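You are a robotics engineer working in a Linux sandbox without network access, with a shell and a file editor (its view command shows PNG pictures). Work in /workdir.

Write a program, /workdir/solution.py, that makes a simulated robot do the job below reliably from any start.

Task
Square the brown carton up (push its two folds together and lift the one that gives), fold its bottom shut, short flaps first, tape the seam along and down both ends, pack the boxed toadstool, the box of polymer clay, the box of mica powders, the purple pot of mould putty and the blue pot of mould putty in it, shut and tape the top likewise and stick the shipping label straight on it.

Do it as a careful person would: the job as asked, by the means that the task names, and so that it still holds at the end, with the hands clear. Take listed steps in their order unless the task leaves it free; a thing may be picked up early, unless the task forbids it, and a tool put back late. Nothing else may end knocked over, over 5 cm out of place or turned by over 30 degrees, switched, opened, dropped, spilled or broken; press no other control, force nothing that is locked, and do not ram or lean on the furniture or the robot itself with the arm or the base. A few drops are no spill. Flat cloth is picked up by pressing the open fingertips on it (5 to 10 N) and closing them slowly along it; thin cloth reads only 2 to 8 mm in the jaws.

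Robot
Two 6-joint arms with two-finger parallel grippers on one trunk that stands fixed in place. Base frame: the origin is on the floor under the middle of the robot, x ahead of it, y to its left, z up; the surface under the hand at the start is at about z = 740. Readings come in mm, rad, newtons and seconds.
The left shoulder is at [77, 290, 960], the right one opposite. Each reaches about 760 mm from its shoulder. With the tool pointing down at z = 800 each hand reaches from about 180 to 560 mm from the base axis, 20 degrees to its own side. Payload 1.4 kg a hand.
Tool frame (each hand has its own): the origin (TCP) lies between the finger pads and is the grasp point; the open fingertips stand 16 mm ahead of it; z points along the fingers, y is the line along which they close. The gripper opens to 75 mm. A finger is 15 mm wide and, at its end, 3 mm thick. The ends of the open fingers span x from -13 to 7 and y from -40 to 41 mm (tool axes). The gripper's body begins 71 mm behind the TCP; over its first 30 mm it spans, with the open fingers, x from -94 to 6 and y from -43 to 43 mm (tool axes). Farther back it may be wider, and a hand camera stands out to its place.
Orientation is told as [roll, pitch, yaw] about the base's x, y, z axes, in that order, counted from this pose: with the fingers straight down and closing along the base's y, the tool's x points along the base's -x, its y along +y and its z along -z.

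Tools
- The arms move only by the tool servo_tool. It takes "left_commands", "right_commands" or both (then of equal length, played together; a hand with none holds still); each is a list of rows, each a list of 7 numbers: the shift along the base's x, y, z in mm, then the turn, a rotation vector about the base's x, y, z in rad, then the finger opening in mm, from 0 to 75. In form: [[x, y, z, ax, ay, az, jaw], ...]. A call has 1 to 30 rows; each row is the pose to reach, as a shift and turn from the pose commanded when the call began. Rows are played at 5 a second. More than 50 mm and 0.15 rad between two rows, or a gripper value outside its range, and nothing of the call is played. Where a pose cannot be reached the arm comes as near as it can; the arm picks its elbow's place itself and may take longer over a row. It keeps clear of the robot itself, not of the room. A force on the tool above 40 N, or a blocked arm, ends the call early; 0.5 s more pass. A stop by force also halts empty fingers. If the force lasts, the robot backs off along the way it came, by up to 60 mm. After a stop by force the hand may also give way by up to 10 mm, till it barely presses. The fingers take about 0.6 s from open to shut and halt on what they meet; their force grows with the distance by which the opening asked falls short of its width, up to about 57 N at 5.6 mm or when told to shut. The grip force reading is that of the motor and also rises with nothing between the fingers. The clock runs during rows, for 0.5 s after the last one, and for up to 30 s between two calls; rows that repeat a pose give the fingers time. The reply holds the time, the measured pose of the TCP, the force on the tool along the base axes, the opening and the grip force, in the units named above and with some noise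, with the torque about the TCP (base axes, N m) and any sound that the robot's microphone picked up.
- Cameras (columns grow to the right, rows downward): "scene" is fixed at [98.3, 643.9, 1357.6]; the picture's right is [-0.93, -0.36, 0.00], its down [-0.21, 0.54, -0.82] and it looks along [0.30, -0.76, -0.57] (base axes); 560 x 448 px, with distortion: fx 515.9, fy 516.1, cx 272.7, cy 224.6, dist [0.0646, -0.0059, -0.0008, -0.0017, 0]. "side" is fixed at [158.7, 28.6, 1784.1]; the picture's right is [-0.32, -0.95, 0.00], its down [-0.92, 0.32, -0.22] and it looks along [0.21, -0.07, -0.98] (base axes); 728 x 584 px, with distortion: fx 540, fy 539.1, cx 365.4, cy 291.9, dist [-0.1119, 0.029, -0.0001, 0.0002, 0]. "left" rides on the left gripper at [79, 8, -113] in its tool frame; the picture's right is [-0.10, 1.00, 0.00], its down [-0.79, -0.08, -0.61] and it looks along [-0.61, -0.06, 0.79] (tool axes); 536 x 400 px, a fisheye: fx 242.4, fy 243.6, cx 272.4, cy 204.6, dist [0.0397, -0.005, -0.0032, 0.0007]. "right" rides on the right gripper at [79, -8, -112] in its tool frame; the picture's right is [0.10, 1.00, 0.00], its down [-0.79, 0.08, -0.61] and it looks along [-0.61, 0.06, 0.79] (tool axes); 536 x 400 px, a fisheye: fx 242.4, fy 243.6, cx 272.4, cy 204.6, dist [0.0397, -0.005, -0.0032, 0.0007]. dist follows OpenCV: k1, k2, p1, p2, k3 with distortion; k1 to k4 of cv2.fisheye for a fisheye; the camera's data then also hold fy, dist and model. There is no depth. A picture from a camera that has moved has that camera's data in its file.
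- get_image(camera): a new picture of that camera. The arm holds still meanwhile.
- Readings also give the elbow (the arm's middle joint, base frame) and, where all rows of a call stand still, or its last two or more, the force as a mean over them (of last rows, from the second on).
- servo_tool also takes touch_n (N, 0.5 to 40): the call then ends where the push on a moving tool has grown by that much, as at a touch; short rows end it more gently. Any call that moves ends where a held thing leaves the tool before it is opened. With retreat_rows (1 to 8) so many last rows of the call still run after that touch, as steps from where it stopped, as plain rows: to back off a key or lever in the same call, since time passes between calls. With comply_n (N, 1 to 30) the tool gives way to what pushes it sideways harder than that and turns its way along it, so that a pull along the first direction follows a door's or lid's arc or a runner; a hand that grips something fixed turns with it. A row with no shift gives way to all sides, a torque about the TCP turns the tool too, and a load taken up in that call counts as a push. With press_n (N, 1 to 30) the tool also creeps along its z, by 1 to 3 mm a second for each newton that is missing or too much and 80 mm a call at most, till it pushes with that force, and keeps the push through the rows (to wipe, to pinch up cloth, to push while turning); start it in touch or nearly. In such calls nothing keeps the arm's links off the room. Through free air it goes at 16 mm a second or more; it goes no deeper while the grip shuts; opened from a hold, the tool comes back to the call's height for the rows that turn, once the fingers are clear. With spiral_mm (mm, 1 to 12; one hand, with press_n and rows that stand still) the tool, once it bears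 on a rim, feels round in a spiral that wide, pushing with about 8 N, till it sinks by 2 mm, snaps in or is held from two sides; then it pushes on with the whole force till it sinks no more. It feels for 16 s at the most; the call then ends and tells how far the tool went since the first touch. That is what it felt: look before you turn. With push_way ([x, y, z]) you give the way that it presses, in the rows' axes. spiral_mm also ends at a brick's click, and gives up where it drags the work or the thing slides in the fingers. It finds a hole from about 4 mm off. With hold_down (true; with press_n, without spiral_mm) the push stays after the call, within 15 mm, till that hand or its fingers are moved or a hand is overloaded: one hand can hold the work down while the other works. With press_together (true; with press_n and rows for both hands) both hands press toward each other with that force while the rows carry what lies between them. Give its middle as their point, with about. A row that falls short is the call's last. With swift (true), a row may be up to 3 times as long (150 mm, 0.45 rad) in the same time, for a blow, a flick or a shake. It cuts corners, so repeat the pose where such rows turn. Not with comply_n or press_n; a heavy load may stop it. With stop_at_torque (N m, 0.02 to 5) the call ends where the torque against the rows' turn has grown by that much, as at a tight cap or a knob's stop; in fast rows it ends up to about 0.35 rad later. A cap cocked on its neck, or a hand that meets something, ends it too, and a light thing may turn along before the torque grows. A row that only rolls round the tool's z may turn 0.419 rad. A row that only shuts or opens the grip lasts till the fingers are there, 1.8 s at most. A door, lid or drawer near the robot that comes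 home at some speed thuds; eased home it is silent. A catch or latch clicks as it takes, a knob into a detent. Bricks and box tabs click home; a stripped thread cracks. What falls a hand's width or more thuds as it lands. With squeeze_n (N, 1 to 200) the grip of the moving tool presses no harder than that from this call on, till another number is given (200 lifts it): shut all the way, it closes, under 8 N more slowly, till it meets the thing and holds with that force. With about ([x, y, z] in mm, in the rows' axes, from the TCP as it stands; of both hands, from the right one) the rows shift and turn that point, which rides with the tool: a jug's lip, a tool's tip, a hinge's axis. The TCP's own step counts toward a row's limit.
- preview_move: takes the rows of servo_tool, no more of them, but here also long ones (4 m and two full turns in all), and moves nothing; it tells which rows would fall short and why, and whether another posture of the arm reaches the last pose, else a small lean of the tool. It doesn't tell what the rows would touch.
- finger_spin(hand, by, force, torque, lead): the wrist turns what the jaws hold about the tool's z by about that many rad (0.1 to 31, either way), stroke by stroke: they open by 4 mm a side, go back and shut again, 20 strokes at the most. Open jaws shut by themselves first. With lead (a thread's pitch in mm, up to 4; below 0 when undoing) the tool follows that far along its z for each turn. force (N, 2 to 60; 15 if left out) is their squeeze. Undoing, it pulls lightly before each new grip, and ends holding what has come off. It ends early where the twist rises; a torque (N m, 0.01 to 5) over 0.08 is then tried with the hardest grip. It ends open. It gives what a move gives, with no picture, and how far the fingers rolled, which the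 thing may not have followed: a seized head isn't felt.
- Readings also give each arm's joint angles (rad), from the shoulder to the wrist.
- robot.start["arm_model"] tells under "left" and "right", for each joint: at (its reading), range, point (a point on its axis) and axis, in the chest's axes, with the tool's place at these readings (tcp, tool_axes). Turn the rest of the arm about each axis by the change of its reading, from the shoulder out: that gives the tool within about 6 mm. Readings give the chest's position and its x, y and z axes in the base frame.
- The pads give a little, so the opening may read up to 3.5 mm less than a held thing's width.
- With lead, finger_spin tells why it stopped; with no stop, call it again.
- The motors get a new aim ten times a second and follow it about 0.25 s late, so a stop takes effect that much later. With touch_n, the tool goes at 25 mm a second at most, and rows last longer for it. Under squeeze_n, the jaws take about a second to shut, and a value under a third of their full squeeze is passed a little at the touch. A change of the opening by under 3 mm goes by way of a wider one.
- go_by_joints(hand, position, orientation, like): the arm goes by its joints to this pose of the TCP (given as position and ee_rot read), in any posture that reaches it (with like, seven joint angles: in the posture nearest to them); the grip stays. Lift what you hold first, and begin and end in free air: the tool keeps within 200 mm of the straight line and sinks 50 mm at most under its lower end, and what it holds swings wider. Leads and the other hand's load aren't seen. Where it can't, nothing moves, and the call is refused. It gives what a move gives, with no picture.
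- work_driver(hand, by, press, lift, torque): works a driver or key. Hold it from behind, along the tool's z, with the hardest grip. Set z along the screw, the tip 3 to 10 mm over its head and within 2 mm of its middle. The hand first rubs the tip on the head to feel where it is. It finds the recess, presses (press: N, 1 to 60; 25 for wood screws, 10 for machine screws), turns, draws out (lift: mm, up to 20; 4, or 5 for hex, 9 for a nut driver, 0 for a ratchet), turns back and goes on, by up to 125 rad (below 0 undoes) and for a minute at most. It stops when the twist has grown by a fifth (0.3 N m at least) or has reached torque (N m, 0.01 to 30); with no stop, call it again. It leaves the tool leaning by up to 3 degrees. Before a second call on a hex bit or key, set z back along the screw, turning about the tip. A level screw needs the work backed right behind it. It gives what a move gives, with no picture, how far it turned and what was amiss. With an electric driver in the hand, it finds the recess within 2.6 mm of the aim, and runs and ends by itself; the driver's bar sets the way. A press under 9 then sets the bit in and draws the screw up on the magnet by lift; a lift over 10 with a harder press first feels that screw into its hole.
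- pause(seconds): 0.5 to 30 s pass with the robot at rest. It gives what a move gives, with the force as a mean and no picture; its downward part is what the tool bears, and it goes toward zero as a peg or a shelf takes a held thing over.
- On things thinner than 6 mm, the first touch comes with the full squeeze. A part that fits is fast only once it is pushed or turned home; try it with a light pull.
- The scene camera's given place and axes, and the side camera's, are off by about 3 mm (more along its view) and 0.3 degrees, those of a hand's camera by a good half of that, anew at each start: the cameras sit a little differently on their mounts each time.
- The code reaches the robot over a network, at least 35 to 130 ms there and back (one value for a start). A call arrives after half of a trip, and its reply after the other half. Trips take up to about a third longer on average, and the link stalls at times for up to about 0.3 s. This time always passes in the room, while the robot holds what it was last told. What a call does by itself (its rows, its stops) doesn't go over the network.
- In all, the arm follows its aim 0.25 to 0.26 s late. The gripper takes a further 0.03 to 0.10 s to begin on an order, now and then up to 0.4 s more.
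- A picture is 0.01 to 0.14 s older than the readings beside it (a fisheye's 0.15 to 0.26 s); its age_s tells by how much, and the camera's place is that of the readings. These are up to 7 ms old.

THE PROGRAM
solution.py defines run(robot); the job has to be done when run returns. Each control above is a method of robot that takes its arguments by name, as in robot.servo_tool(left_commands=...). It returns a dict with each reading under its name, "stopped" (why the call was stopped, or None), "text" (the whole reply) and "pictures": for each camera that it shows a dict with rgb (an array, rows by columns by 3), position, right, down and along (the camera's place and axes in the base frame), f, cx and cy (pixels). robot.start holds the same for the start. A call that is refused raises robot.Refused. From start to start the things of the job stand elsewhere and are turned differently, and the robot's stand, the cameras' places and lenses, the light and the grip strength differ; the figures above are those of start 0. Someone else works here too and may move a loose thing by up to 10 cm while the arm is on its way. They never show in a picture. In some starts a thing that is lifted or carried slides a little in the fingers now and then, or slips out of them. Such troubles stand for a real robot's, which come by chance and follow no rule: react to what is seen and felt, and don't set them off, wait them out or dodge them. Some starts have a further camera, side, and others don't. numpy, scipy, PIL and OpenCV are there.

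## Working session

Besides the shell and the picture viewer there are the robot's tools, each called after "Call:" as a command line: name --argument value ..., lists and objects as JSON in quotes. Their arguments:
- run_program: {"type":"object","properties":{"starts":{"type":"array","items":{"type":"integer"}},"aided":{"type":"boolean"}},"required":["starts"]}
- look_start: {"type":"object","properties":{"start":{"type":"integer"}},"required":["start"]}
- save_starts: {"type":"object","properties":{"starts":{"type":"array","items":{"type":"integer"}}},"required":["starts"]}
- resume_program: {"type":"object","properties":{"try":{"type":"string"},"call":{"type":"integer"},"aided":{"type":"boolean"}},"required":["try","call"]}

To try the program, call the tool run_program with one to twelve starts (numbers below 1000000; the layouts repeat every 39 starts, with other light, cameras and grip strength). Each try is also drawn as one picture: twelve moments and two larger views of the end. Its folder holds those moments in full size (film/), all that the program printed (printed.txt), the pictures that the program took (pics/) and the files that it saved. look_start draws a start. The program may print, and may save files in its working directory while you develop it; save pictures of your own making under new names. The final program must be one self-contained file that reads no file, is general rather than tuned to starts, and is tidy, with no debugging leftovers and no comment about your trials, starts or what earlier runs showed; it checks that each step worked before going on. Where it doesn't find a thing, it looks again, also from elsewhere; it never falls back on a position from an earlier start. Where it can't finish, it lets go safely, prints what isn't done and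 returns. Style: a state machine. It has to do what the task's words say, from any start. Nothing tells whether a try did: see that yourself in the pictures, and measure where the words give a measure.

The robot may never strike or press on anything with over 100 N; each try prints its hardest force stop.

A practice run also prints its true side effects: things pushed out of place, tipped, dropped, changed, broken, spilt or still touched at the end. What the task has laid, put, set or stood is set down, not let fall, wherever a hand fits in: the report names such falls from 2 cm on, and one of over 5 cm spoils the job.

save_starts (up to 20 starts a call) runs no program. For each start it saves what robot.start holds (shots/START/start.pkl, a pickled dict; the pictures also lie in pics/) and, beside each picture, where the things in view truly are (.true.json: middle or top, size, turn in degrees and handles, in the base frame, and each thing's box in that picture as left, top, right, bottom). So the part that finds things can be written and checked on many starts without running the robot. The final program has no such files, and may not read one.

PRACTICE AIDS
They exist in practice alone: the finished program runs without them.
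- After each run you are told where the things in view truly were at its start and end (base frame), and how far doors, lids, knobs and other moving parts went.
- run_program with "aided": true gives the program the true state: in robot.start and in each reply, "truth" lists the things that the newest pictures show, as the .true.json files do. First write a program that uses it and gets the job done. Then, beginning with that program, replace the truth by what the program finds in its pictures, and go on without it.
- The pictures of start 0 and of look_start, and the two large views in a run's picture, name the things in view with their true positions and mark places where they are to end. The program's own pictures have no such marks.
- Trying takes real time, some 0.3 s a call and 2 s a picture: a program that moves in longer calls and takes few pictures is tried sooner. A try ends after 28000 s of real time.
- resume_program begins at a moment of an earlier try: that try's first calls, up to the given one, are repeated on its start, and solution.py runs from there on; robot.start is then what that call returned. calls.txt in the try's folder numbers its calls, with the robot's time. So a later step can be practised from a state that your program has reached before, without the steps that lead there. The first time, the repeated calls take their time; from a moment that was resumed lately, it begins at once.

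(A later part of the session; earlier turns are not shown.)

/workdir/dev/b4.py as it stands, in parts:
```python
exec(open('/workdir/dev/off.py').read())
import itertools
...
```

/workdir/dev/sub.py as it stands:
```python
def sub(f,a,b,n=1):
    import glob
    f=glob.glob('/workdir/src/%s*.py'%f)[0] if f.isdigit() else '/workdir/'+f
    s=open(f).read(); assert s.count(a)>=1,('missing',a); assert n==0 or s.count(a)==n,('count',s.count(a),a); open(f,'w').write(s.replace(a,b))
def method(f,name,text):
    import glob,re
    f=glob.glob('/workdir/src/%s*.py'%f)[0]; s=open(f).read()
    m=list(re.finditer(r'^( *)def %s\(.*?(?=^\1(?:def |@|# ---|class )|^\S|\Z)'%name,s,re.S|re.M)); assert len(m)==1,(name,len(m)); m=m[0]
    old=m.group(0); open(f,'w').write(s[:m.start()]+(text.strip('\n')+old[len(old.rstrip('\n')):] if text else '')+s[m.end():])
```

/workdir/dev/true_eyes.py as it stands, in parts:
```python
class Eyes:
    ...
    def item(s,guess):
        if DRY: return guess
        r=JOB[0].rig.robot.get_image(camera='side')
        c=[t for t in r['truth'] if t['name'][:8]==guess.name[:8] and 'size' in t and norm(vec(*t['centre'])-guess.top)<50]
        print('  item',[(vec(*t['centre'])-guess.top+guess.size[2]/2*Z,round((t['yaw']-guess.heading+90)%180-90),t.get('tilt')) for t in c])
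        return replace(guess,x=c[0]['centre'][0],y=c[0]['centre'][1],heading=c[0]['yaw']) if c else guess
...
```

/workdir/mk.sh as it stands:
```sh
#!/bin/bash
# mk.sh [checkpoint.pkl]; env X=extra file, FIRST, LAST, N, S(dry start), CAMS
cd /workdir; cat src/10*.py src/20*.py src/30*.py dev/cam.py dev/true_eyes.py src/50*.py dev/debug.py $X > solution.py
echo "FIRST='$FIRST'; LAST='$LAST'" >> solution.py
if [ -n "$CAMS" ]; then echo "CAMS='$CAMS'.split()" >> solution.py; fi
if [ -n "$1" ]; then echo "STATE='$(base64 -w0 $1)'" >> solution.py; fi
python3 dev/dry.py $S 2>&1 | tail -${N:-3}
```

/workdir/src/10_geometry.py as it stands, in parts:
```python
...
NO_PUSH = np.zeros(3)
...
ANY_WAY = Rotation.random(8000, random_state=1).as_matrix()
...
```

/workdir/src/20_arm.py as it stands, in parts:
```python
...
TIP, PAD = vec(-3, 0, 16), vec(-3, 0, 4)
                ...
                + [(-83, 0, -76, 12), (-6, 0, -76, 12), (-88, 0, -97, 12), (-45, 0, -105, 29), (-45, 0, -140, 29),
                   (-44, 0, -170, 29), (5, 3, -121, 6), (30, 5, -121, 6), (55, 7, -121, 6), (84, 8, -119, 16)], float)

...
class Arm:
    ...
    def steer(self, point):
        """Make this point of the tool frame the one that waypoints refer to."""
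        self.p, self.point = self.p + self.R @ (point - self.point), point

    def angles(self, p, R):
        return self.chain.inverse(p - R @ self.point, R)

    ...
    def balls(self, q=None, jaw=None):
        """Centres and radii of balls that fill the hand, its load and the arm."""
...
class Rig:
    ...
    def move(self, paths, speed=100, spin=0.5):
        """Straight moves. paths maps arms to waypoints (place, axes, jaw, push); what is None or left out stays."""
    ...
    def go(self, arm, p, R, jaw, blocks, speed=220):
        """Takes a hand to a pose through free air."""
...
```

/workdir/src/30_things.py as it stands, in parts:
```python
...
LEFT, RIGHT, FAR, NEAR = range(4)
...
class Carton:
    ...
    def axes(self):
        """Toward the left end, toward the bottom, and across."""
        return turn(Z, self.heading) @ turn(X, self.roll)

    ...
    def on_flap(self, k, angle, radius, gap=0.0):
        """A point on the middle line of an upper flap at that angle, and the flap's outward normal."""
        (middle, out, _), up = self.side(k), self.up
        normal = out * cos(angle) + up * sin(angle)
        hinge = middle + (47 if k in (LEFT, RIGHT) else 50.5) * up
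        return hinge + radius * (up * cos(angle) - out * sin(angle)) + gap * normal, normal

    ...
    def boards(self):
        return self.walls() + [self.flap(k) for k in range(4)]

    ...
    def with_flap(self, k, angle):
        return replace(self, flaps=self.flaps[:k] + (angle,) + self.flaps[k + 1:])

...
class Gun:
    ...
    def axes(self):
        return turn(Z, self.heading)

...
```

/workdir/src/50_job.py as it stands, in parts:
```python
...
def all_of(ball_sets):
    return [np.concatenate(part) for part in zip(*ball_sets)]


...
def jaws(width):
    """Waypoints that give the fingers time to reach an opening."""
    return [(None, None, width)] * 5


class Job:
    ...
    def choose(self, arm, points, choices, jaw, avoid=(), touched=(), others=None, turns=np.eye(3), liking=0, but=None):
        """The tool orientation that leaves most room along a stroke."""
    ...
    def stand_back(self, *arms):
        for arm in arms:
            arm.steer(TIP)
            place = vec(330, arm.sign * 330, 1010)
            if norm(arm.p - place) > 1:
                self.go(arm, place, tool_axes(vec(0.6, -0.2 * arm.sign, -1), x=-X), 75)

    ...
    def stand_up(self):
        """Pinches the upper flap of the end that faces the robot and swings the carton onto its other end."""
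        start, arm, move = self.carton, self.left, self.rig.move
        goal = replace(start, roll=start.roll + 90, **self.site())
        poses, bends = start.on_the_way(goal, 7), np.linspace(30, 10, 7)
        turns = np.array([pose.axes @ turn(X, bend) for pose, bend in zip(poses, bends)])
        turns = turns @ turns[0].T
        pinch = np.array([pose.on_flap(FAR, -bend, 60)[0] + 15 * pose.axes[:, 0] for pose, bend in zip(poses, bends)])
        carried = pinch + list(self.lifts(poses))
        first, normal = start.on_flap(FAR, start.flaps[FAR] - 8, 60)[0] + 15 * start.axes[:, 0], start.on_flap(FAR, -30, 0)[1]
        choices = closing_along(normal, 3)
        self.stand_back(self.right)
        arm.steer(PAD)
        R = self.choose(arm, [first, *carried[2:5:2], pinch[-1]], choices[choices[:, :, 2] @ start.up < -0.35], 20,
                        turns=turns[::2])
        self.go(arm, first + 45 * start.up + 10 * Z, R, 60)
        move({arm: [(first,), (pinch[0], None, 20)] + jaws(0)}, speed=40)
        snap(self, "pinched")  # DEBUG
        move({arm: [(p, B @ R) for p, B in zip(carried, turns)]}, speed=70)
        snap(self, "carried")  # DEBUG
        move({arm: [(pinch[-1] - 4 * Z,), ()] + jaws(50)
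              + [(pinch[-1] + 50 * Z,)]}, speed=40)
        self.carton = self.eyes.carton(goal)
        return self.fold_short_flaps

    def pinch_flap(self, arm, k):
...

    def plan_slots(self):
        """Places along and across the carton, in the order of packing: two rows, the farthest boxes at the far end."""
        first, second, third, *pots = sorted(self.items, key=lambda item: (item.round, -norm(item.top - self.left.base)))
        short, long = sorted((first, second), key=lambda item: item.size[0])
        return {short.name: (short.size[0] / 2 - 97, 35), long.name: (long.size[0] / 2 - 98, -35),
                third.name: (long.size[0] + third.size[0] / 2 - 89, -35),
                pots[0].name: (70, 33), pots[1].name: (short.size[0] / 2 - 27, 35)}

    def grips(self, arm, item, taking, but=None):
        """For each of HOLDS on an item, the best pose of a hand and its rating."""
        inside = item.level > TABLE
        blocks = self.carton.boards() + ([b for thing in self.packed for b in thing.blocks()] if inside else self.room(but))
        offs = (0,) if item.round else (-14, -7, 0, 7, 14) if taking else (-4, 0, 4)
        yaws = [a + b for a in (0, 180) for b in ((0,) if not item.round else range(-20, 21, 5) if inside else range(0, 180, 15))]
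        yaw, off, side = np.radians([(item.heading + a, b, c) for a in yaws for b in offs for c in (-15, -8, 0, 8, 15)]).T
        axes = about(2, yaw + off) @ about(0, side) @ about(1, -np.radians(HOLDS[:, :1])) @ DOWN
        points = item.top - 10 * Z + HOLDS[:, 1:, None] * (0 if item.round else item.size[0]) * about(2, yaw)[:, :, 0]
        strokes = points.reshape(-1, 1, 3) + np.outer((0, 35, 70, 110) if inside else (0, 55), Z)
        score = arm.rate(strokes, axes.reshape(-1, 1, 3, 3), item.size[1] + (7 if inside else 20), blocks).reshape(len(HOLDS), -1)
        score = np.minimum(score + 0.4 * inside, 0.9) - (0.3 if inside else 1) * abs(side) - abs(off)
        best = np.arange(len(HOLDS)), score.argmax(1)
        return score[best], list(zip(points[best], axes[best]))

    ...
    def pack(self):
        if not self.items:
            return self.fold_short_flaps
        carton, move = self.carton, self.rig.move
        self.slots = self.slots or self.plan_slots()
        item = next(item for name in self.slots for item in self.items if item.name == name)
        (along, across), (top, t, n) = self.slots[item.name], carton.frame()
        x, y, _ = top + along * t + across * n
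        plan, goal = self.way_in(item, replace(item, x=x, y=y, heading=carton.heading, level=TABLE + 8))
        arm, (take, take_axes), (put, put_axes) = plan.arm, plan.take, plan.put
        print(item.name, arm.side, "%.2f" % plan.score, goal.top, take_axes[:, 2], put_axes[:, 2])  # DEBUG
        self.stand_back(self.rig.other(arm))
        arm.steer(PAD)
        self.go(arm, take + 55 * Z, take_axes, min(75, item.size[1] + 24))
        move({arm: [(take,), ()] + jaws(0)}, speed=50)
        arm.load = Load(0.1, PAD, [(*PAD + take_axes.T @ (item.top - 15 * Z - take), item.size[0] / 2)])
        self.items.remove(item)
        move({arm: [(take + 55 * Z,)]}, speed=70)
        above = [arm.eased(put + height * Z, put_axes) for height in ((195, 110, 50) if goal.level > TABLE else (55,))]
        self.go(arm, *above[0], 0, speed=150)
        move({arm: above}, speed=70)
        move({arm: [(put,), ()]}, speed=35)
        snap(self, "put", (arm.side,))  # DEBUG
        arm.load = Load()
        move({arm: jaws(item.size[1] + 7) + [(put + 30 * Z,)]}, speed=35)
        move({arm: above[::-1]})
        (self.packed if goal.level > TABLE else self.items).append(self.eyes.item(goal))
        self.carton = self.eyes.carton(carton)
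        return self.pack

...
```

View /tmp/m.png

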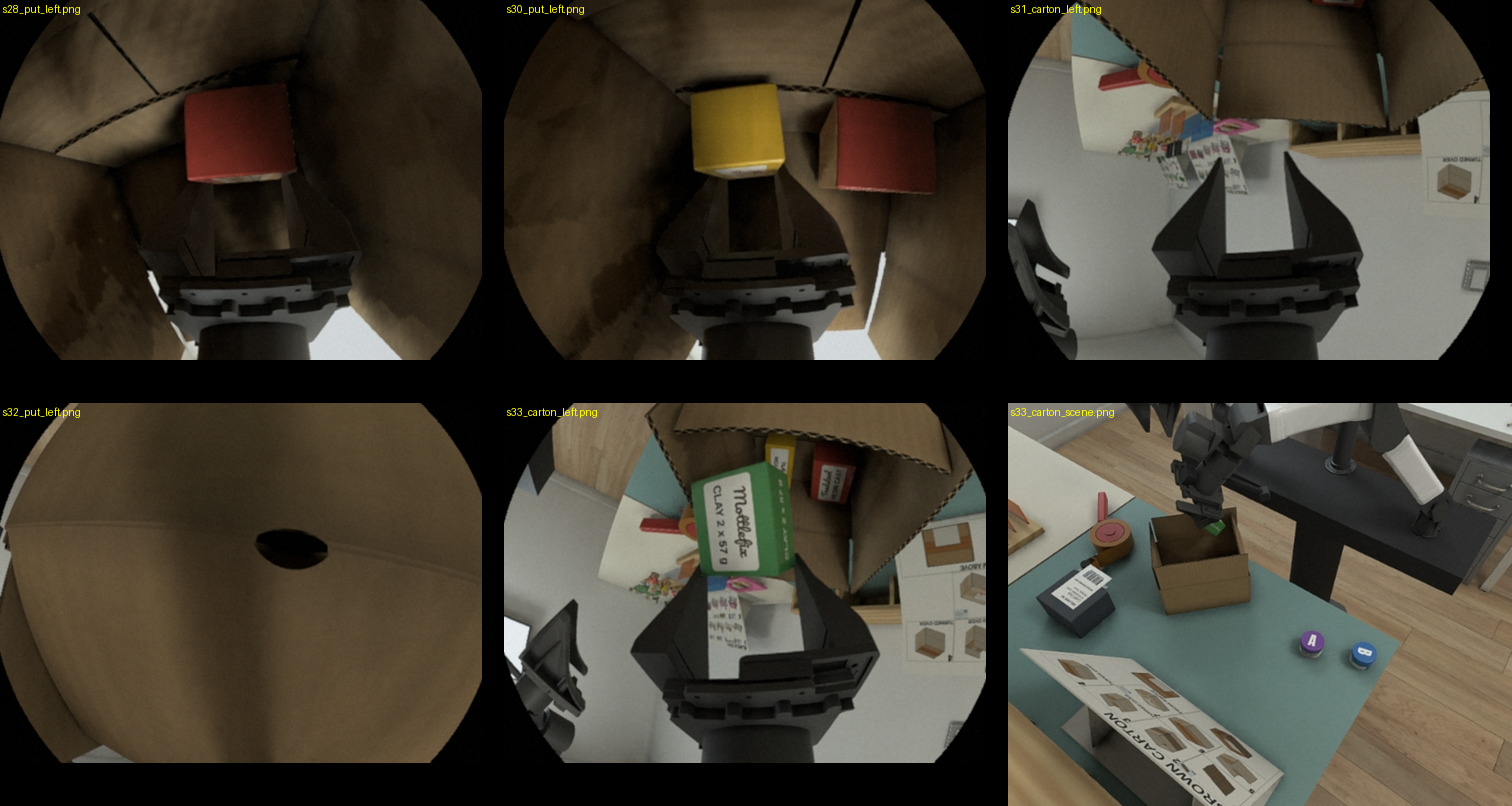

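```bash
cd /workdir && cat > /tmp/ed.py <<'EOF'
import sys; sys.path.insert(0,'/workdir/dev')
from sub import *
sub('50','''    def plan_slots(self):''','''    def flare_flaps(self):
        """Pulls opposite flaps apart, which makes room for a hand between them."""
        for pair in ((FAR, NEAR), (LEFT, RIGHT)):
            carton, paths, others = self.carton, {}, None
            self.stand_back(self.left)
            for arm, k in zip((self.right, self.left), pair[::-1]):
                arm.steer(TIP)
                aside = 35 * arm.sign * carton.axes[:, 0] * (k in (FAR, NEAR))
                (first, _), (touch, _), (last, out) = (carton.on_flap(k, a, 56, -7) for a in (carton.flaps[k] + 18, carton.flaps[k], -30))
                stroke = np.array([first + 35 * Z, first, last]) + aside
                R = self.choose(arm, stroke, ANY_WAY, 0, (), carton.with_flap(k, -45).boards(), others, liking=-ANY_WAY[:, 2, 2])
                others = all_of(arm.balls(arm.angles(p, R), 0) for p in stroke)
                self.go(arm, stroke[0], R, 0)
                paths[arm] = [(stroke[1],), (touch + aside,), (stroke[2], None, None, 4 * out), (), (),
                              (stroke[1], None, None, NO_PUSH), (stroke[0],)]
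            self.rig.move(paths, speed=40)
            self.carton = carton.with_flap(pair[0], -14).with_flap(pair[1], -14)
        self.stand_back(self.left, self.right)
        self.carton = self.eyes.carton(self.carton)
        return self.pack

    def plan_slots(self):''')
sub('50','''        self.carton = self.eyes.carton(goal)
        return self.pack
''','''        self.carton = self.eyes.carton(goal)
        return self.flare_flaps
''')
sub('50','score + 0.4 * inside','score + 0.2 * inside')
sub('50','jaws(item.size[1] + 7) +','jaws(item.size[1] + 9) +')
EOF
python3 /tmp/ed.py; FIRST=flare_flaps LAST=fold_short_flaps N=14 CAMS="scene" ./mk.sh runs/048_start1/ck_157.pkl;  FIRST=flare_flaps LAST=label N=1 CAMS="scene" ./mk.sh runs/048_start1/ck_157.pkl
```

```text
  rated flare_flaps right 1.19 [ 0.4  0.2 -0.9] [ 0.1 -1.  -0.1]
  rated flare_flaps left 1.12 [ 0.2 -0.5 -0.9] [-1.  -0.1 -0.2]
  rated flare_flaps right 1.21 [ 0.5  0.2 -0.9] [-0.1 -1.  -0.2]
  rated flare_flaps left 1.06 [ 0.2 -0.3 -0.9] [-0.9 -0.4 -0. ]
boxed toadstool left 0.59 [533.  -96.6 790. ] [ 0.6 -0.3 -0.8] [ 0.6 -0.2 -0.7]
box of mica powders left 0.33 [ 486.3 -148.8  780. ] [ 0.1 -0.8 -0.6] [ 0.5 -0.6 -0.6]
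box of polymer clay left 0.02 [427.5 -97.6 782. ] [ 0.4 -0.3 -0.9] [ 0.3 -0.5 -0.8]
pot of mould putty right 0.73 [432.8 -12.2 790. ] [ 0.6  0.4 -0.7] [-0.3  0.7 -0.7]
pot of mould putty2 left 0.90 [380. 145. 782.] [-0.1 -0.2 -1. ] [-0.2 -0.2 -1. ]
pot of mould putty2 right 0.75 [480.2 -50.7 790. ] [ 0.1  0.1 -1. ] [ 0.1  0.2 -1. ]
time 208.30000000000007 cpu 8.096782684326172
time 404.30000000000007 cpu 12.342944145202637
```

```bash
cd /workdir && cat > /tmp/ed.py <<'EOF'
import sys; sys.path.insert(0,'/workdir/dev')
from sub import *
sub('50','(long.size[0] + third.size[0] / 2 - 89, -35)','(90 - third.size[0] / 2, -35)')
EOF
python3 /tmp/ed.py; FIRST=flare_flaps LAST=fold_short_flaps N=9 CAMS="scene" ./mk.sh runs/048_start1/ck_157.pkl;  FIRST=flare_flaps LAST=label N=1 CAMS="scene" ./mk.sh runs/048_start1/ck_157.pkl
```

```text
  rated flare_flaps right 1.21 [ 0.5  0.2 -0.9] [-0.1 -1.  -0.2]
  rated flare_flaps left 1.06 [ 0.2 -0.3 -0.9] [-0.9 -0.4 -0. ]
boxed toadstool left 0.59 [533.  -96.6 790. ] [ 0.6 -0.3 -0.8] [ 0.6 -0.2 -0.7]
box of mica powders left 0.33 [ 486.3 -148.8  780. ] [ 0.1 -0.8 -0.6] [ 0.5 -0.6 -0.6]
box of polymer clay left 0.24 [396.5 -70.7 782. ] [ 0.3 -0.2 -0.9] [ 0.1 -0.4 -0.9]
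pot of mould putty right 0.52 [432.8 -12.2 790. ] [ 0.6  0.4 -0.7] [-0.3  0.6 -0.7]
pot of mould putty2 left 0.90 [380. 145. 782.] [-0.1 -0.2 -1. ] [-0.2 -0.2 -1. ]
pot of mould putty2 right 0.77 [480.2 -50.7 790. ] [ 0.1  0.1 -1. ] [ 0.2  0.2 -1. ]
time 211.30000000000004 cpu 9.227893352508545
time 407.3 cpu 14.810417652130127
```

```bash
cd /workdir && cat > /tmp/ed.py <<'EOF'
import sys; sys.path.insert(0,'/workdir/dev')
from sub import *
sub('20','(-44, 0, -170, 29), (5, 3, -121, 6), (30, 5, -121, 6), (55, 7, -121, 6), (84, 8, -119, 16)], float)','(-44, 0, -170, 29), (84, 8, -119, 16)] + [(x, 3 + x / 14, -121, 7) for x in range(-6, 66, 11)], float)')
EOF
python3 /tmp/ed.py; FIRST=flare_flaps LAST=fold_short_flaps N=9 CAMS="scene" ./mk.sh runs/048_start1/ck_157.pkl;  FIRST=flare_flaps LAST=label N=1 CAMS="scene" ./mk.sh runs/048_start1/ck_157.pkl
```

```text
  rated flare_flaps right 1.21 [ 0.5  0.2 -0.9] [-0.1 -1.  -0.2]
  rated flare_flaps left 1.06 [ 0.2 -0.3 -0.9] [-0.9 -0.4 -0. ]
boxed toadstool left 0.59 [533.  -96.6 790. ] [ 0.6 -0.3 -0.8] [ 0.6 -0.2 -0.7]
box of mica powders left 0.33 [ 486.3 -148.8  780. ] [ 0.1 -0.8 -0.6] [ 0.5 -0.6 -0.6]
box of polymer clay left -0.02 [396.5 -70.7 782. ] [ 0.1 -0.1 -1. ] [-0.  -0.3 -1. ]
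pot of mould putty right 0.52 [432.8 -12.2 790. ] [ 0.6  0.4 -0.7] [-0.3  0.6 -0.7]
pot of mould putty2 left 0.90 [380. 145. 782.] [-0.1 -0.2 -1. ] [-0.2 -0.2 -1. ]
pot of mould putty2 right 0.77 [480.2 -50.7 790. ] [ 0.1  0.1 -1. ] [ 0.2  0.2 -1. ]
time 213.70000000000005 cpu 10.916301965713501
time 409.70000000000005 cpu 17.25326943397522
```

```bash
cd /workdir; ls; ls src dev; wc -l src/* dev/*.py; cat mk.sh
```

```text
dev
lib0.py
mk.sh
pics
runs
shots
solution.py
src
start0
dev:
a10.py
a11.py
a2.py
a3.py
a4.py
a5.py
a6.py
a7.py
a8.py
a9.py
b1.py
b2.py
b3.py
b4.py
c.py
cam.py
dbg.py
debug.py
dry.py
e1.py
e10.py
e11.py
e12.py
e13.py
e14.py
e15.py
e16.py
e17.py
e18.py
e19.py
e2.py
e20.py
e21.py
e22.py
e23.py
e24.py
e25.py
e3.py
e4.py
e5.py
e6.py
e7.py
e8.py
e9.py
kin.py
m.py
off.py
old_job.py
rig.py
sub.py
true_eyes.py
x.py

src:
10_geometry.py
20_arm.py
30_things.py
50_job.py
   174 src/10_geometry.py
   266 src/20_arm.py
   153 src/30_things.py
   491 src/50_job.py
    12 dev/a10.py
    20 dev/a11.py
    22 dev/a2.py
    14 dev/a3.py
    70 dev/a4.py
    91 dev/a5.py
    20 dev/a6.py
    14 dev/a7.py
    25 dev/a8.py
    15 dev/a9.py
     9 dev/b1.py
    20 dev/b2.py
    14 dev/b3.py
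    13 dev/b4.py
    12 dev/c.py
    53 dev/cam.py
    73 dev/dbg.py
    81 dev/debug.py
    30 dev/dry.py
    31 dev/e1.py
    14 dev/e10.py
    15 dev/e11.py
    18 dev/e12.py
    14 dev/e13.py
    22 dev/e14.py
    21 dev/e15.py
    24 dev/e16.py
    23 dev/e17.py
    18 dev/e18.py
    29 dev/e19.py
    31 dev/e2.py
    19 dev/e20.py
    30 dev/e21.py
    30 dev/e22.py
    16 dev/e23.py
    21 dev/e24.py
    21 dev/e25.py
    25 dev/e3.py
    30 dev/e4.py
    32 dev/e5.py
    28 dev/e6.py
    15 dev/e7.py
    23 dev/e8.py
    20 dev/e9.py
    95 dev/kin.py
    12 dev/m.py
    24 dev/off.py
   385 dev/old_job.py
   153 dev/rig.py
     9 dev/sub.py
    25 dev/true_eyes.py
     3 dev/x.py
  2968 total
#!/bin/bash
# mk.sh [checkpoint.pkl]; env X=extra file, FIRST, LAST, N, S(dry start), CAMS
cd /workdir; cat src/10*.py src/20*.py src/30*.py dev/cam.py dev/true_eyes.py src/50*.py dev/debug.py $X > solution.py
echo "FIRST='$FIRST'; LAST='$LAST'" >> solution.py
if [ -n "$CAMS" ]; then echo "CAMS='$CAMS'.split()" >> solution.py; fi
if [ -n "$1" ]; then echo "STATE='$(base64 -w0 $1)'" >> solution.py; fi
python3 dev/dry.py $S 2>&1 | tail -${N:-3}
```

```bash
cd /workdir; cat src/10_geometry.py src/20_arm.py
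```

```text
import math
from collections import namedtuple
from dataclasses import dataclass, replace

import cv2
import numpy as np
from scipy.spatial.transform import Rotation, Slerp

X, Y, Z = np.eye(3)
DOWN = np.diag([-1.0, 1.0, -1.0])
NO_PUSH = np.zeros(3)


class Trouble(Exception):
    """A step did not work out."""


# ---------------------------------------------------------------- geometry

def vec(*values):
    return np.array(values, float)


def norm(v):
    return np.linalg.norm(v, axis=-1)


def unit(v):
    v = np.asarray(v, float)
    return v / norm(v)[..., None]


def sin(degrees):
    return np.sin(np.radians(degrees))


def cos(degrees):
    return np.cos(np.radians(degrees))


def bearing(v):
    return math.degrees(math.atan2(v[1], v[0]))


def rot(v):
    """Rotation matrix of a rotation vector."""
    return cv2.Rodrigues(np.asarray(v, float))[0]


def rotvec(R):
    return Rotation.from_matrix(R).as_rotvec()


def turn(axis, degrees):
    return rot(unit(axis) * math.radians(degrees))


def about(axis, angle):
    """Rotations by angles in rad about the axis numbered 0, 1 or 2."""
    i, j = (axis + 1) % 3, (axis + 2) % 3
    R = np.zeros(np.shape(angle) + (3, 3))
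    R[..., axis, axis] = 1
    R[..., i, i] = R[..., j, j] = np.cos(angle)
    R[..., j, i] = np.sin(angle)
    R[..., i, j] = -R[..., j, i]
    return R


def tool_axes(z, y=None, x=None):
    """Tool orientation with the fingers along z, and y (or x) as near as can be to the one given."""
    z = unit(z)
    y = np.cross(z, x) if y is None else y
    y = unit(y - z * np.dot(y, z))
    return np.column_stack([np.cross(y, z), y, z])


def closing_along(line, step=6):
    """All tool orientations whose fingers close along a line."""
    first = tool_axes(np.cross(line, vec(0.3, 0.5, 0.8)), y=line)
    return np.array([turn(line, a) @ first @ turn(Z, b) for a in range(0, 360, step) for b in (0, 180)])


NUDGES = np.array([turn(turn(Z, a) @ X, b) for b in range(0, 60, 3) for a in range(0, 360, 20)])
ANY_WAY = Rotation.random(8000, random_state=1).as_matrix()


class Chain:
    """Kinematics of one arm: a turning base, three pitch joints, a wrist yaw and a roll. Takes arrays of poses."""
    JOINTS = [0, 1, 3, 4, 5, 6]
    SHOULDER, UPPER, FORE, LINK = 20.0, 264.0, vec(245, 0, 60), 74.0
    WRIST = vec(-44, 0, -166.3)
    AHEAD = np.array([[0.0, 0, 1], [0, 1, 0], [-1, 0, 0]])

    def __init__(self, start, side):
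        model = start["arm_model"][side]
        self.sign = 1 if side == "left" else -1
        self.base = vec(*model["point"][0][:2], model["point"][1][2]) + start["chest position"]
        low, high = np.array(model["range"])[self.JOINTS].T
        self.low = low + vec(0.1, 0.1, 0.36, 0.07, 0.1, 0.12)
        self.high = high - vec(0.1, 0.1, 0.1, 0.07, 0.1, 0.12)

    def forward(self, q):
        """The TCP, the tool's axes, and a point and the axis of each joint."""
        s = self.sign
        q = np.moveaxis(q, -1, 0)
        plane = about(2, -s * q[0])
        link = plane @ about(1, q[1] + q[2] + q[3] - math.pi / 2)
        hand = link @ about(2, s * (q[4] - math.pi / 2))
        R = hand @ about(0, -s * q[5]) @ self.AHEAD
        shoulder = self.base + self.SHOULDER * plane[..., 0]
        elbow = shoulder + self.UPPER * (plane @ about(1, q[1]))[..., 2]
        pitch = elbow + plane @ about(1, q[1] + q[2] - math.pi / 2) @ self.FORE
        wrist = pitch + self.LINK * link[..., 0]
        points = np.broadcast_arrays(self.base, shoulder, elbow, pitch, wrist, wrist)
        axes = np.broadcast_arrays(-s * Z, *[plane[..., 1]] * 3, s * link[..., 2], -s * hand[..., 0])
        return wrist - R @ self.WRIST, R, np.stack(points, -2), np.stack(axes, -2)

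    def inverse(self, p, R):
        """Joint angles for a pose of the TCP, whatever their limits; the elbow's goes below zero out of reach."""
        s = self.sign
        x, y, z = np.moveaxis(p + R @ self.WRIST - self.base, -1, 0)
        heading = np.arctan2(y, x)
        M = about(2, -heading) @ R @ self.AHEAD.T
        pitch = np.arctan2(-M[..., 2, 0], M[..., 0, 0])
        out = np.hypot(x, y) - self.SHOULDER - self.LINK * np.cos(pitch)
        up = z + self.LINK * np.sin(pitch)
        fore, crank = norm(self.FORE), math.atan2(self.FORE[2], self.FORE[0])
        c = (out * out + up * up - self.UPPER ** 2 - fore ** 2) / (2 * self.UPPER * fore)
        bend = np.arccos(np.clip(c, -1, 1)) - 2 * np.maximum(c - 1, 0)
        lift = np.arctan2(out, up) - np.arctan2(fore * np.sin(bend), self.UPPER + fore * np.cos(bend))
        return np.stack([-s * heading, lift, bend + crank, pitch - lift - bend - crank + math.pi / 2,
                         math.pi / 2 + s * np.arcsin(np.clip(M[..., 1, 0], -1, 1)),
                         -s * np.arctan2(-M[..., 1, 2], M[..., 1, 1])], -1)

    def slack(self, q):
        """The least distance (rad) of any joint from its limits."""
        return np.minimum(q - self.low, self.high - q).min(-1)


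class Block:
    """An oriented box."""

    def __init__(self, name, centre, size, axes=None):
        self.name, self.centre, self.half = name, np.array(centre, float), np.array(size, float) / 2
        self.axes = np.eye(3) if axes is None else axes

    def distance(self, points):
        """How far points lie outside it; below zero inside."""
        d = np.abs((points - self.centre) @ self.axes) - self.half
        inside = np.minimum(np.maximum(np.maximum(d[..., 0], d[..., 1]), d[..., 2]), 0)
        np.maximum(d, 0, out=d)
        return np.sqrt(np.einsum("...i,...i", d, d)) + inside

    def corners(self):
        signs = np.array([(i, j, k) for i in (-1, 1) for j in (-1, 1) for k in (-1, 1)])
        return self.centre + (signs * self.half) @ self.axes.T


def gaps(centres, radii, blocks):
    """For each ball the gap to the nearest block."""
    flat = centres.reshape(-1, 3)
    least = np.full(len(flat), 500.0)
    for block in blocks:
        np.minimum(least, block.distance(flat), out=least)
    return least.reshape(centres.shape[:-1]) - radii


def gaps_between(centres, radii, others, other_radii):
    """For each ball the gap to the nearest of some other balls."""
    square = ((centres ** 2).sum(-1)[..., None] + (others ** 2).sum(-1)[..., None, :]
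              - 2 * centres @ np.swapaxes(others, -1, -2))
    return (np.sqrt(np.maximum(square, 0)) - other_radii).min(-1) - radii


# ---------------------------------------------------------------- the arms

TIP, PAD = vec(-3, 0, 16), vec(-3, 0, 4)
# The hand as balls (x, y, z, radius) in the tool frame; a finger's y counts from its inner face.
FINGER = np.array([(-8, 2, 14, 2), (2, 2, 14, 2), (0, 3, 0, 4), (-1, 5, -15, 5), (-4, 8, -32, 8), (-8, 12, -54, 12),
                   (-20, 3, 1, 4), (-33, 4, -13, 5), (-46, 6, -28, 7), (-62, 10, -44, 10), (-83, 12, -57, 12),
                   (-18, 6, -20, 7), (-25, 10, -40, 10), (-45, 12, -55, 12)], float)
PALM = np.array([(x, y, -76, 12) for x in (-83, -58, -32, -6) for y in (-30, 30)]
                + [(-83, 0, -76, 12), (-6, 0, -76, 12), (-88, 0, -97, 12), (-45, 0, -105, 29), (-45, 0, -140, 29),
                   (-44, 0, -170, 29), (84, 8, -119, 16)] + [(x, 3 + x / 14, -121, 7) for x in range(-6, 66, 11)], float)


class Load:
    """What a hand carries: its mass in kg, where that acts, and its shape as balls, all in the tool frame."""

    def __init__(self, mass=0.0, middle=TIP, balls=()):
        self.mass, self.middle, self.balls = mass, middle, np.reshape(balls, (-1, 4))


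class Arm:
    """One soft arm: its calibration, its shape, and the pose that it was last sent to."""
    FRICTION = vec(4, 10, 9, 7, 8, 7) / 1000
    STIFFNESS = vec(80, 80, 80, 10, 10, 10)
    FLEX = vec(0, 1.4, 0.9, 3, 3, 0) / 1000
    PLAY = vec(2.5, 0.6, 0.3, 0.3, 1.3, 1) / 1000

    def __init__(self, start, side):
        self.side = side
        self.chain = Chain(start, side)
        self.sign, self.base = self.chain.sign, self.chain.base
        self.offset, self.way = np.zeros(6), np.zeros(6)
        self.load, self.point, self.push = Load(), TIP, NO_PUSH
        self.read(start)
        self.jaw = self.width
        self.rest_where_it_is()

    def read(self, reply):
        s = self.side
        self.q = np.array(reply[s + "_joint angles"])[Chain.JOINTS]
        self.read_pose = (np.array(reply[s + "_position"]),
                          Rotation.from_euler("xyz", reply[s + "_ee_rot"]).as_matrix() @ DOWN)
        self.force = np.array(reply[s + "_contact_force"])
        self.width = reply[s + "_grip_width"]

    def rest_where_it_is(self):
        self.sent, self.push = self.read_pose, NO_PUSH
        self.aim = self.true_angles()
        self.p, self.R = self.pose()

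    def torques(self, q, push):
        """Joint torques (N m) from the arm's own weight, and from its load and from what it pushes on."""
        p, R, o, axes = self.chain.forward(q)
        middles = np.array([(o[1] + o[2]) / 2, (o[2] + o[3]) / 2, (o[3] + o[4]) / 2, o[5], p + R @ vec(-44, 0, -100),
                            p + R @ self.load.middle, p + R @ self.point])
        forces = np.vstack([np.outer([1.3, 1.0, 0.45, 0.4, 0.6, self.load.mass], -9.8 * Z), -push])
        each = (np.cross(middles[:, None] - o, forces[:, None]) * axes).sum(-1) / 1000
        return np.tril(each[:5], 1).sum(0), each[5:].sum(0)

    def true_angles(self):
        return self.q + self.offset + self.FLEX * sum(self.torques(self.q, self.push)) - self.PLAY * self.way

    def pose(self, q=None):
        """Where the steered point truly is, and the tool's axes."""
        p, R = self.chain.forward(self.true_angles() if q is None else q)[:2]
        return p + R @ self.point, R

    def steer(self, point):
        """Make this point of the tool frame the one that waypoints refer to."""
        self.p, self.point = self.p + self.R @ (point - self.point), point

    def angles(self, p, R):
        return self.chain.inverse(p - R @ self.point, R)

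    def slack(self, q):
        return self.chain.slack(q - self.offset)

    def eased(self, p, R):
        """The pose, tilted no more than it takes to reach it."""
        return p, NUDGES[np.minimum(self.slack(self.angles(p, NUDGES @ R)), 0.01).argmax()] @ R

    def strain(self, q, push):
        """How far a push bends the arm; from 1 on, the robot takes it for blocked at the end of a call."""
        p, R = self.chain.forward(np.array([q, q - self.torques(q, push)[1] / self.STIFFNESS]))[:2]
        return max(norm(p[0] - p[1]) / 100, norm(rotvec(R[0] @ R[1].T)) / 0.3)

    def command(self, q, push):
        """The pose to send so that the arm truly comes to these angles and pushes there with that force."""
        self.way = np.clip(self.way + (q - self.aim) / 0.004, -1, 1)
        self.aim = q
        own, outer = self.torques(q, push)
        q = q - self.offset - self.FLEX * (own + outer) + (self.FRICTION + self.PLAY) * self.way - outer / self.STIFFNESS
        return self.chain.forward(np.clip(q, self.chain.low - 0.02, self.chain.high + 0.02))[:2]

    def hand_balls(self, jaw):
        finger = FINGER + vec(0, jaw / 2, 0, 0)
        return np.vstack([finger, finger * vec(1, -1, 1, 1), PALM * vec(1, self.sign, 1, 1), self.load.balls])

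    def balls(self, q=None, jaw=None):
        """Centres and radii of balls that fill the hand, its load and the arm."""
        p, R, o, axes = self.chain.forward(self.aim if q is None else q)
        hand = self.hand_balls(self.width if jaw is None else jaw)
        shoulder, elbow, pitch, wrist = np.moveaxis(o[..., 1:5, :], -2, 0)
        side = self.sign * axes[..., 4, :]
        crank = elbow + 0.24 * np.cross(pitch - elbow, axes[..., 2, :])
        limb = ([(wrist + 62 * side, 39), ((wrist + pitch) / 2 + 35 * side, 38), (pitch, 42), (elbow, 48)]
                + [(crank + t * (pitch - crank), 36) for t in (0, 0.2, 0.4, 0.6, 0.8)]
                + [(shoulder + t * (elbow - shoulder), 38) for t in (0.55, 0.78)])
        centres = np.concatenate([p[..., None, :] + hand[:, :3] @ np.swapaxes(R, -1, -2),
                                  np.stack([c for c, _ in limb], -2)], -2)
        return centres, np.r_[hand[:, 3], [r for _, r in limb]]

    def room_wanted(self):
        """The gap that each ball should keep: little at the fingertips, whose place is best known."""
        hand = self.hand_balls(0)
        return np.r_[np.clip(0.15 * norm(hand[:, :3] - self.point), 3, 16), np.full(11, 22)]

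    def rate(self, points, axes, jaw, blocks, touched=(), others=None):
        """Rates strokes, given as points (T, 3) or (N, T, 3) and tool axes (N, T, 3, 3): 1 is roomy, 0 just possible.

        The balls at the steered point may meet the touched blocks. others are balls (T, M, 3) with their radii."""
        q = self.angles(points, axes)
        score = self.slack(q).min(-1) / 0.25
        able = np.flatnonzero(score > 0)
        score[score <= 0] -= 100
        if len(able):
            centres, radii = self.balls(q[able], jaw)
            wanted = self.room_wanted()
            gap = gaps(centres, radii, blocks)
            far = wanted > 3
            gap[..., far] = np.minimum(gap[..., far], gaps(centres[..., far, :], radii[far], touched))
            if others is not None:
                gap = np.minimum(gap, gaps_between(centres, radii, *others) - 12)
            score[able] = np.minimum(score[able], (gap / wanted).min((-1, -2)))
        return np.minimum(score, 0.9 + 0.1 * score)

    def route(self, goal, jaw, blocks, others):
        """Joint angles to pass on the way to a goal so that the arm keeps clear."""
        start, steps = self.aim, np.linspace(0, 1, 9)[:, None]
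        weights = vec(450, 450, 400, 260, 200, 120)

        def gap(q):
            centres, radii = self.balls(q, jaw)
            return np.minimum(gaps(centres, radii, blocks), gaps_between(centres, radii, *others) - 12)

        at_ends = gap(np.array([start, goal]))

        def cost(vias):
            nodes = np.concatenate([np.tile(start, (len(vias), 1, 1)), vias, np.tile(goal, (len(vias), 1, 1))], 1)
            legs = np.diff(nodes, axis=1)
            q = (nodes[:, :-1, None] + steps * legs[:, :, None]).reshape(len(vias), -1, 6)
            wanted = np.minimum(at_ends[0] + 0.1 * norm((q - start) * weights)[..., None] - 2,
                                at_ends[1] + 0.1 * norm((q - goal) * weights)[..., None] - 2)
            lack = np.maximum(np.minimum(wanted, 28) - gap(q), 0).max(-1)
            return norm(legs * weights).sum(-1) + 60 * lack.max(-1) + 10 * lack.sum(-1), lack.max(-1)

        best = np.array([(2 * start + goal) / 3, (start + 2 * goal) / 3])
        (least,), (lack,) = cost(best[None])
        random = np.random.default_rng(0)
        ends = [self.pose(q) for q in (start, goal)]
        for attempt, spread in enumerate((110, 80, 50, 30, 20, 150, 60, 30, 15)):
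            if lack < 1 or (attempt == 5 and lack < 12):
                break
            vias = best + random.normal(size=(50, 2, 6)) * spread / weights * (random.random((50, 2, 1)) < 0.8)
            if attempt == 0:
                raised = [[self.angles(p + up * Z - back * R[:, 2], R) for p, R in ends]
                          for up in (0, 50, 100, 160, 230) for back in (0, 60, 130)]
                vias = np.concatenate([vias, raised])
            vias = np.clip(vias, self.chain.low + self.offset, self.chain.high + self.offset)
            costs, lacks = cost(vias)
            k = costs.argmin()
            if costs[k] < least:
                best, least, lack = vias[k], costs[k], lacks[k]
        if lack > 24:
            raise Trouble(f"the {self.side} arm finds no free way")
        return [*best, goal]


class Rig:
    """Both arms, moved together."""

    def __init__(self, robot):
        self.robot = robot
        self.left, self.right = self.arms = [Arm(robot.start, s) for s in ("left", "right")]

    def other(self, arm):
        return self.right if arm is self.left else self.left

    def take(self, reply):
        for arm in self.arms:
            arm.read(reply)
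        return reply

    def wait(self, seconds):
        self.take(self.robot.pause(seconds=seconds))

    def move(self, paths, speed=100, spin=0.5):
        """Straight moves. paths maps arms to waypoints (place, axes, jaw, push); what is None or left out stays."""
        rows = {arm: [] for arm in paths}
        last = {arm: (arm.p, arm.R, arm.jaw, arm.push) for arm in paths}
        for i in range(max(map(len, paths.values()))):
            goals, count = {}, 1
            for arm, path in paths.items():
                given = tuple(path[min(i, len(path) - 1)]) + (None,) * 4
                goal = goals[arm] = [old if new is None else new for old, new in zip(last[arm], given)]
                if i >= len(path) - 1:
                    goal[3] = goal[3] / max(1, arm.strain(arm.angles(*goal[:2]), goal[3]) / 0.85)
                count = max(count, math.ceil(5 * max(norm(goal[0] - last[arm][0]) / speed,
                                                     norm(rotvec(goal[1] @ last[arm][1].T)) / spin,
                                                     norm(goal[3] - last[arm][3]) / 6)))
            for arm, (p, R, jaw, push) in goals.items():
                p0, R0, jaw0, push0 = last[arm]
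                for t in np.arange(1, count + 1) / count:
                    q = arm.angles(p0 + t * (p - p0), rot(t * rotvec(R @ R0.T)) @ R0)
                    if arm.slack(q) < -0.08:
                        raise Trouble(f"the {arm.side} hand cannot reach {p.round()}")
                    rows[arm].append((q, jaw0 + t * (jaw - jaw0), push0 + t * (push - push0)))
            last = goals
        self.play(rows)

    def go(self, arm, p, R, jaw, blocks, speed=220):
        """Takes a hand to a pose through free air."""
        goal = arm.angles(p, R)
        if arm.slack(goal) < -0.08:
            raise Trouble(f"the {arm.side} hand cannot reach {p.round()}")
        rows, q0 = [], arm.aim
        for q in arm.route(goal, max(jaw, arm.width), blocks, self.other(arm).balls()):
            count = math.ceil(5 * max(norm(arm.pose(q)[0] - arm.pose(q0)[0]) / speed, norm(q - q0) * 250 / speed, 0.1))
            rows += [(q0 + t * (q - q0), jaw if rows else arm.jaw, NO_PUSH) for t in np.arange(1, count + 1) / count]
            q0 = q
        self.play({arm: rows})

    def play(self, rows):
        """Plays rows (joint angles, jaw, push), cut into calls that the robot accepts."""
        arms = list(rows)
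        queue = list(zip(*[[arm.command(q, push) + (arm.strain(q, push), jaw) for q, jaw, push in rows[arm]]
                           for arm in arms]))
        for arm in arms:
            q, arm.jaw, arm.push = rows[arm][-1]
            arm.p, arm.R = arm.pose(q)
        fine, before = [], [arm.sent for arm in arms]
        while queue:
            steps = [(row[0] - p, rotvec(row[1] @ R.T)) for row, (p, R) in zip(queue[0], before)]
            if any(norm(shift) > 48 or norm(twist) > 0.14 for shift, twist in steps):
                queue.insert(0, [(p + shift / 2, rot(twist / 2) @ R, *row[2:])
                                 for (shift, twist), (p, R), row in zip(steps, before, queue[0])])
            else:
                fine.append(queue.pop(0))
                before = [row[:2] for row in fine[-1]]
        while fine:
            count = next((i for i, pair in enumerate(fine) if i == 30
                          or any(norm(rotvec(row[1] @ arm.sent[1].T)) > 1.2 for row, arm in zip(pair, arms))), len(fine))
            if count < len(fine):
                count = next((i for i in range(count, 0, -1) if all(row[2] < 0.8 for row in fine[i - 1])), count)
            batch, fine = fine[:count], fine[count:]
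            reply = self.take(self.robot.servo_tool(**{
                arm.side + "_commands": [np.r_[p - arm.sent[0], rotvec(R @ arm.sent[1].T), np.clip(jaw, 0, 75)].tolist()
                                         for p, R, _, jaw in column] for arm, column in zip(arms, zip(*batch))}))
            for arm, row in zip(arms, batch[-1]):
                arm.sent = row[:2]
            note(self, reply, batch[-1])  # DEBUG
            if reply["stopped"]:
                for arm in arms:
                    arm.rest_where_it_is()
                raise Trouble(reply["stopped"])
```

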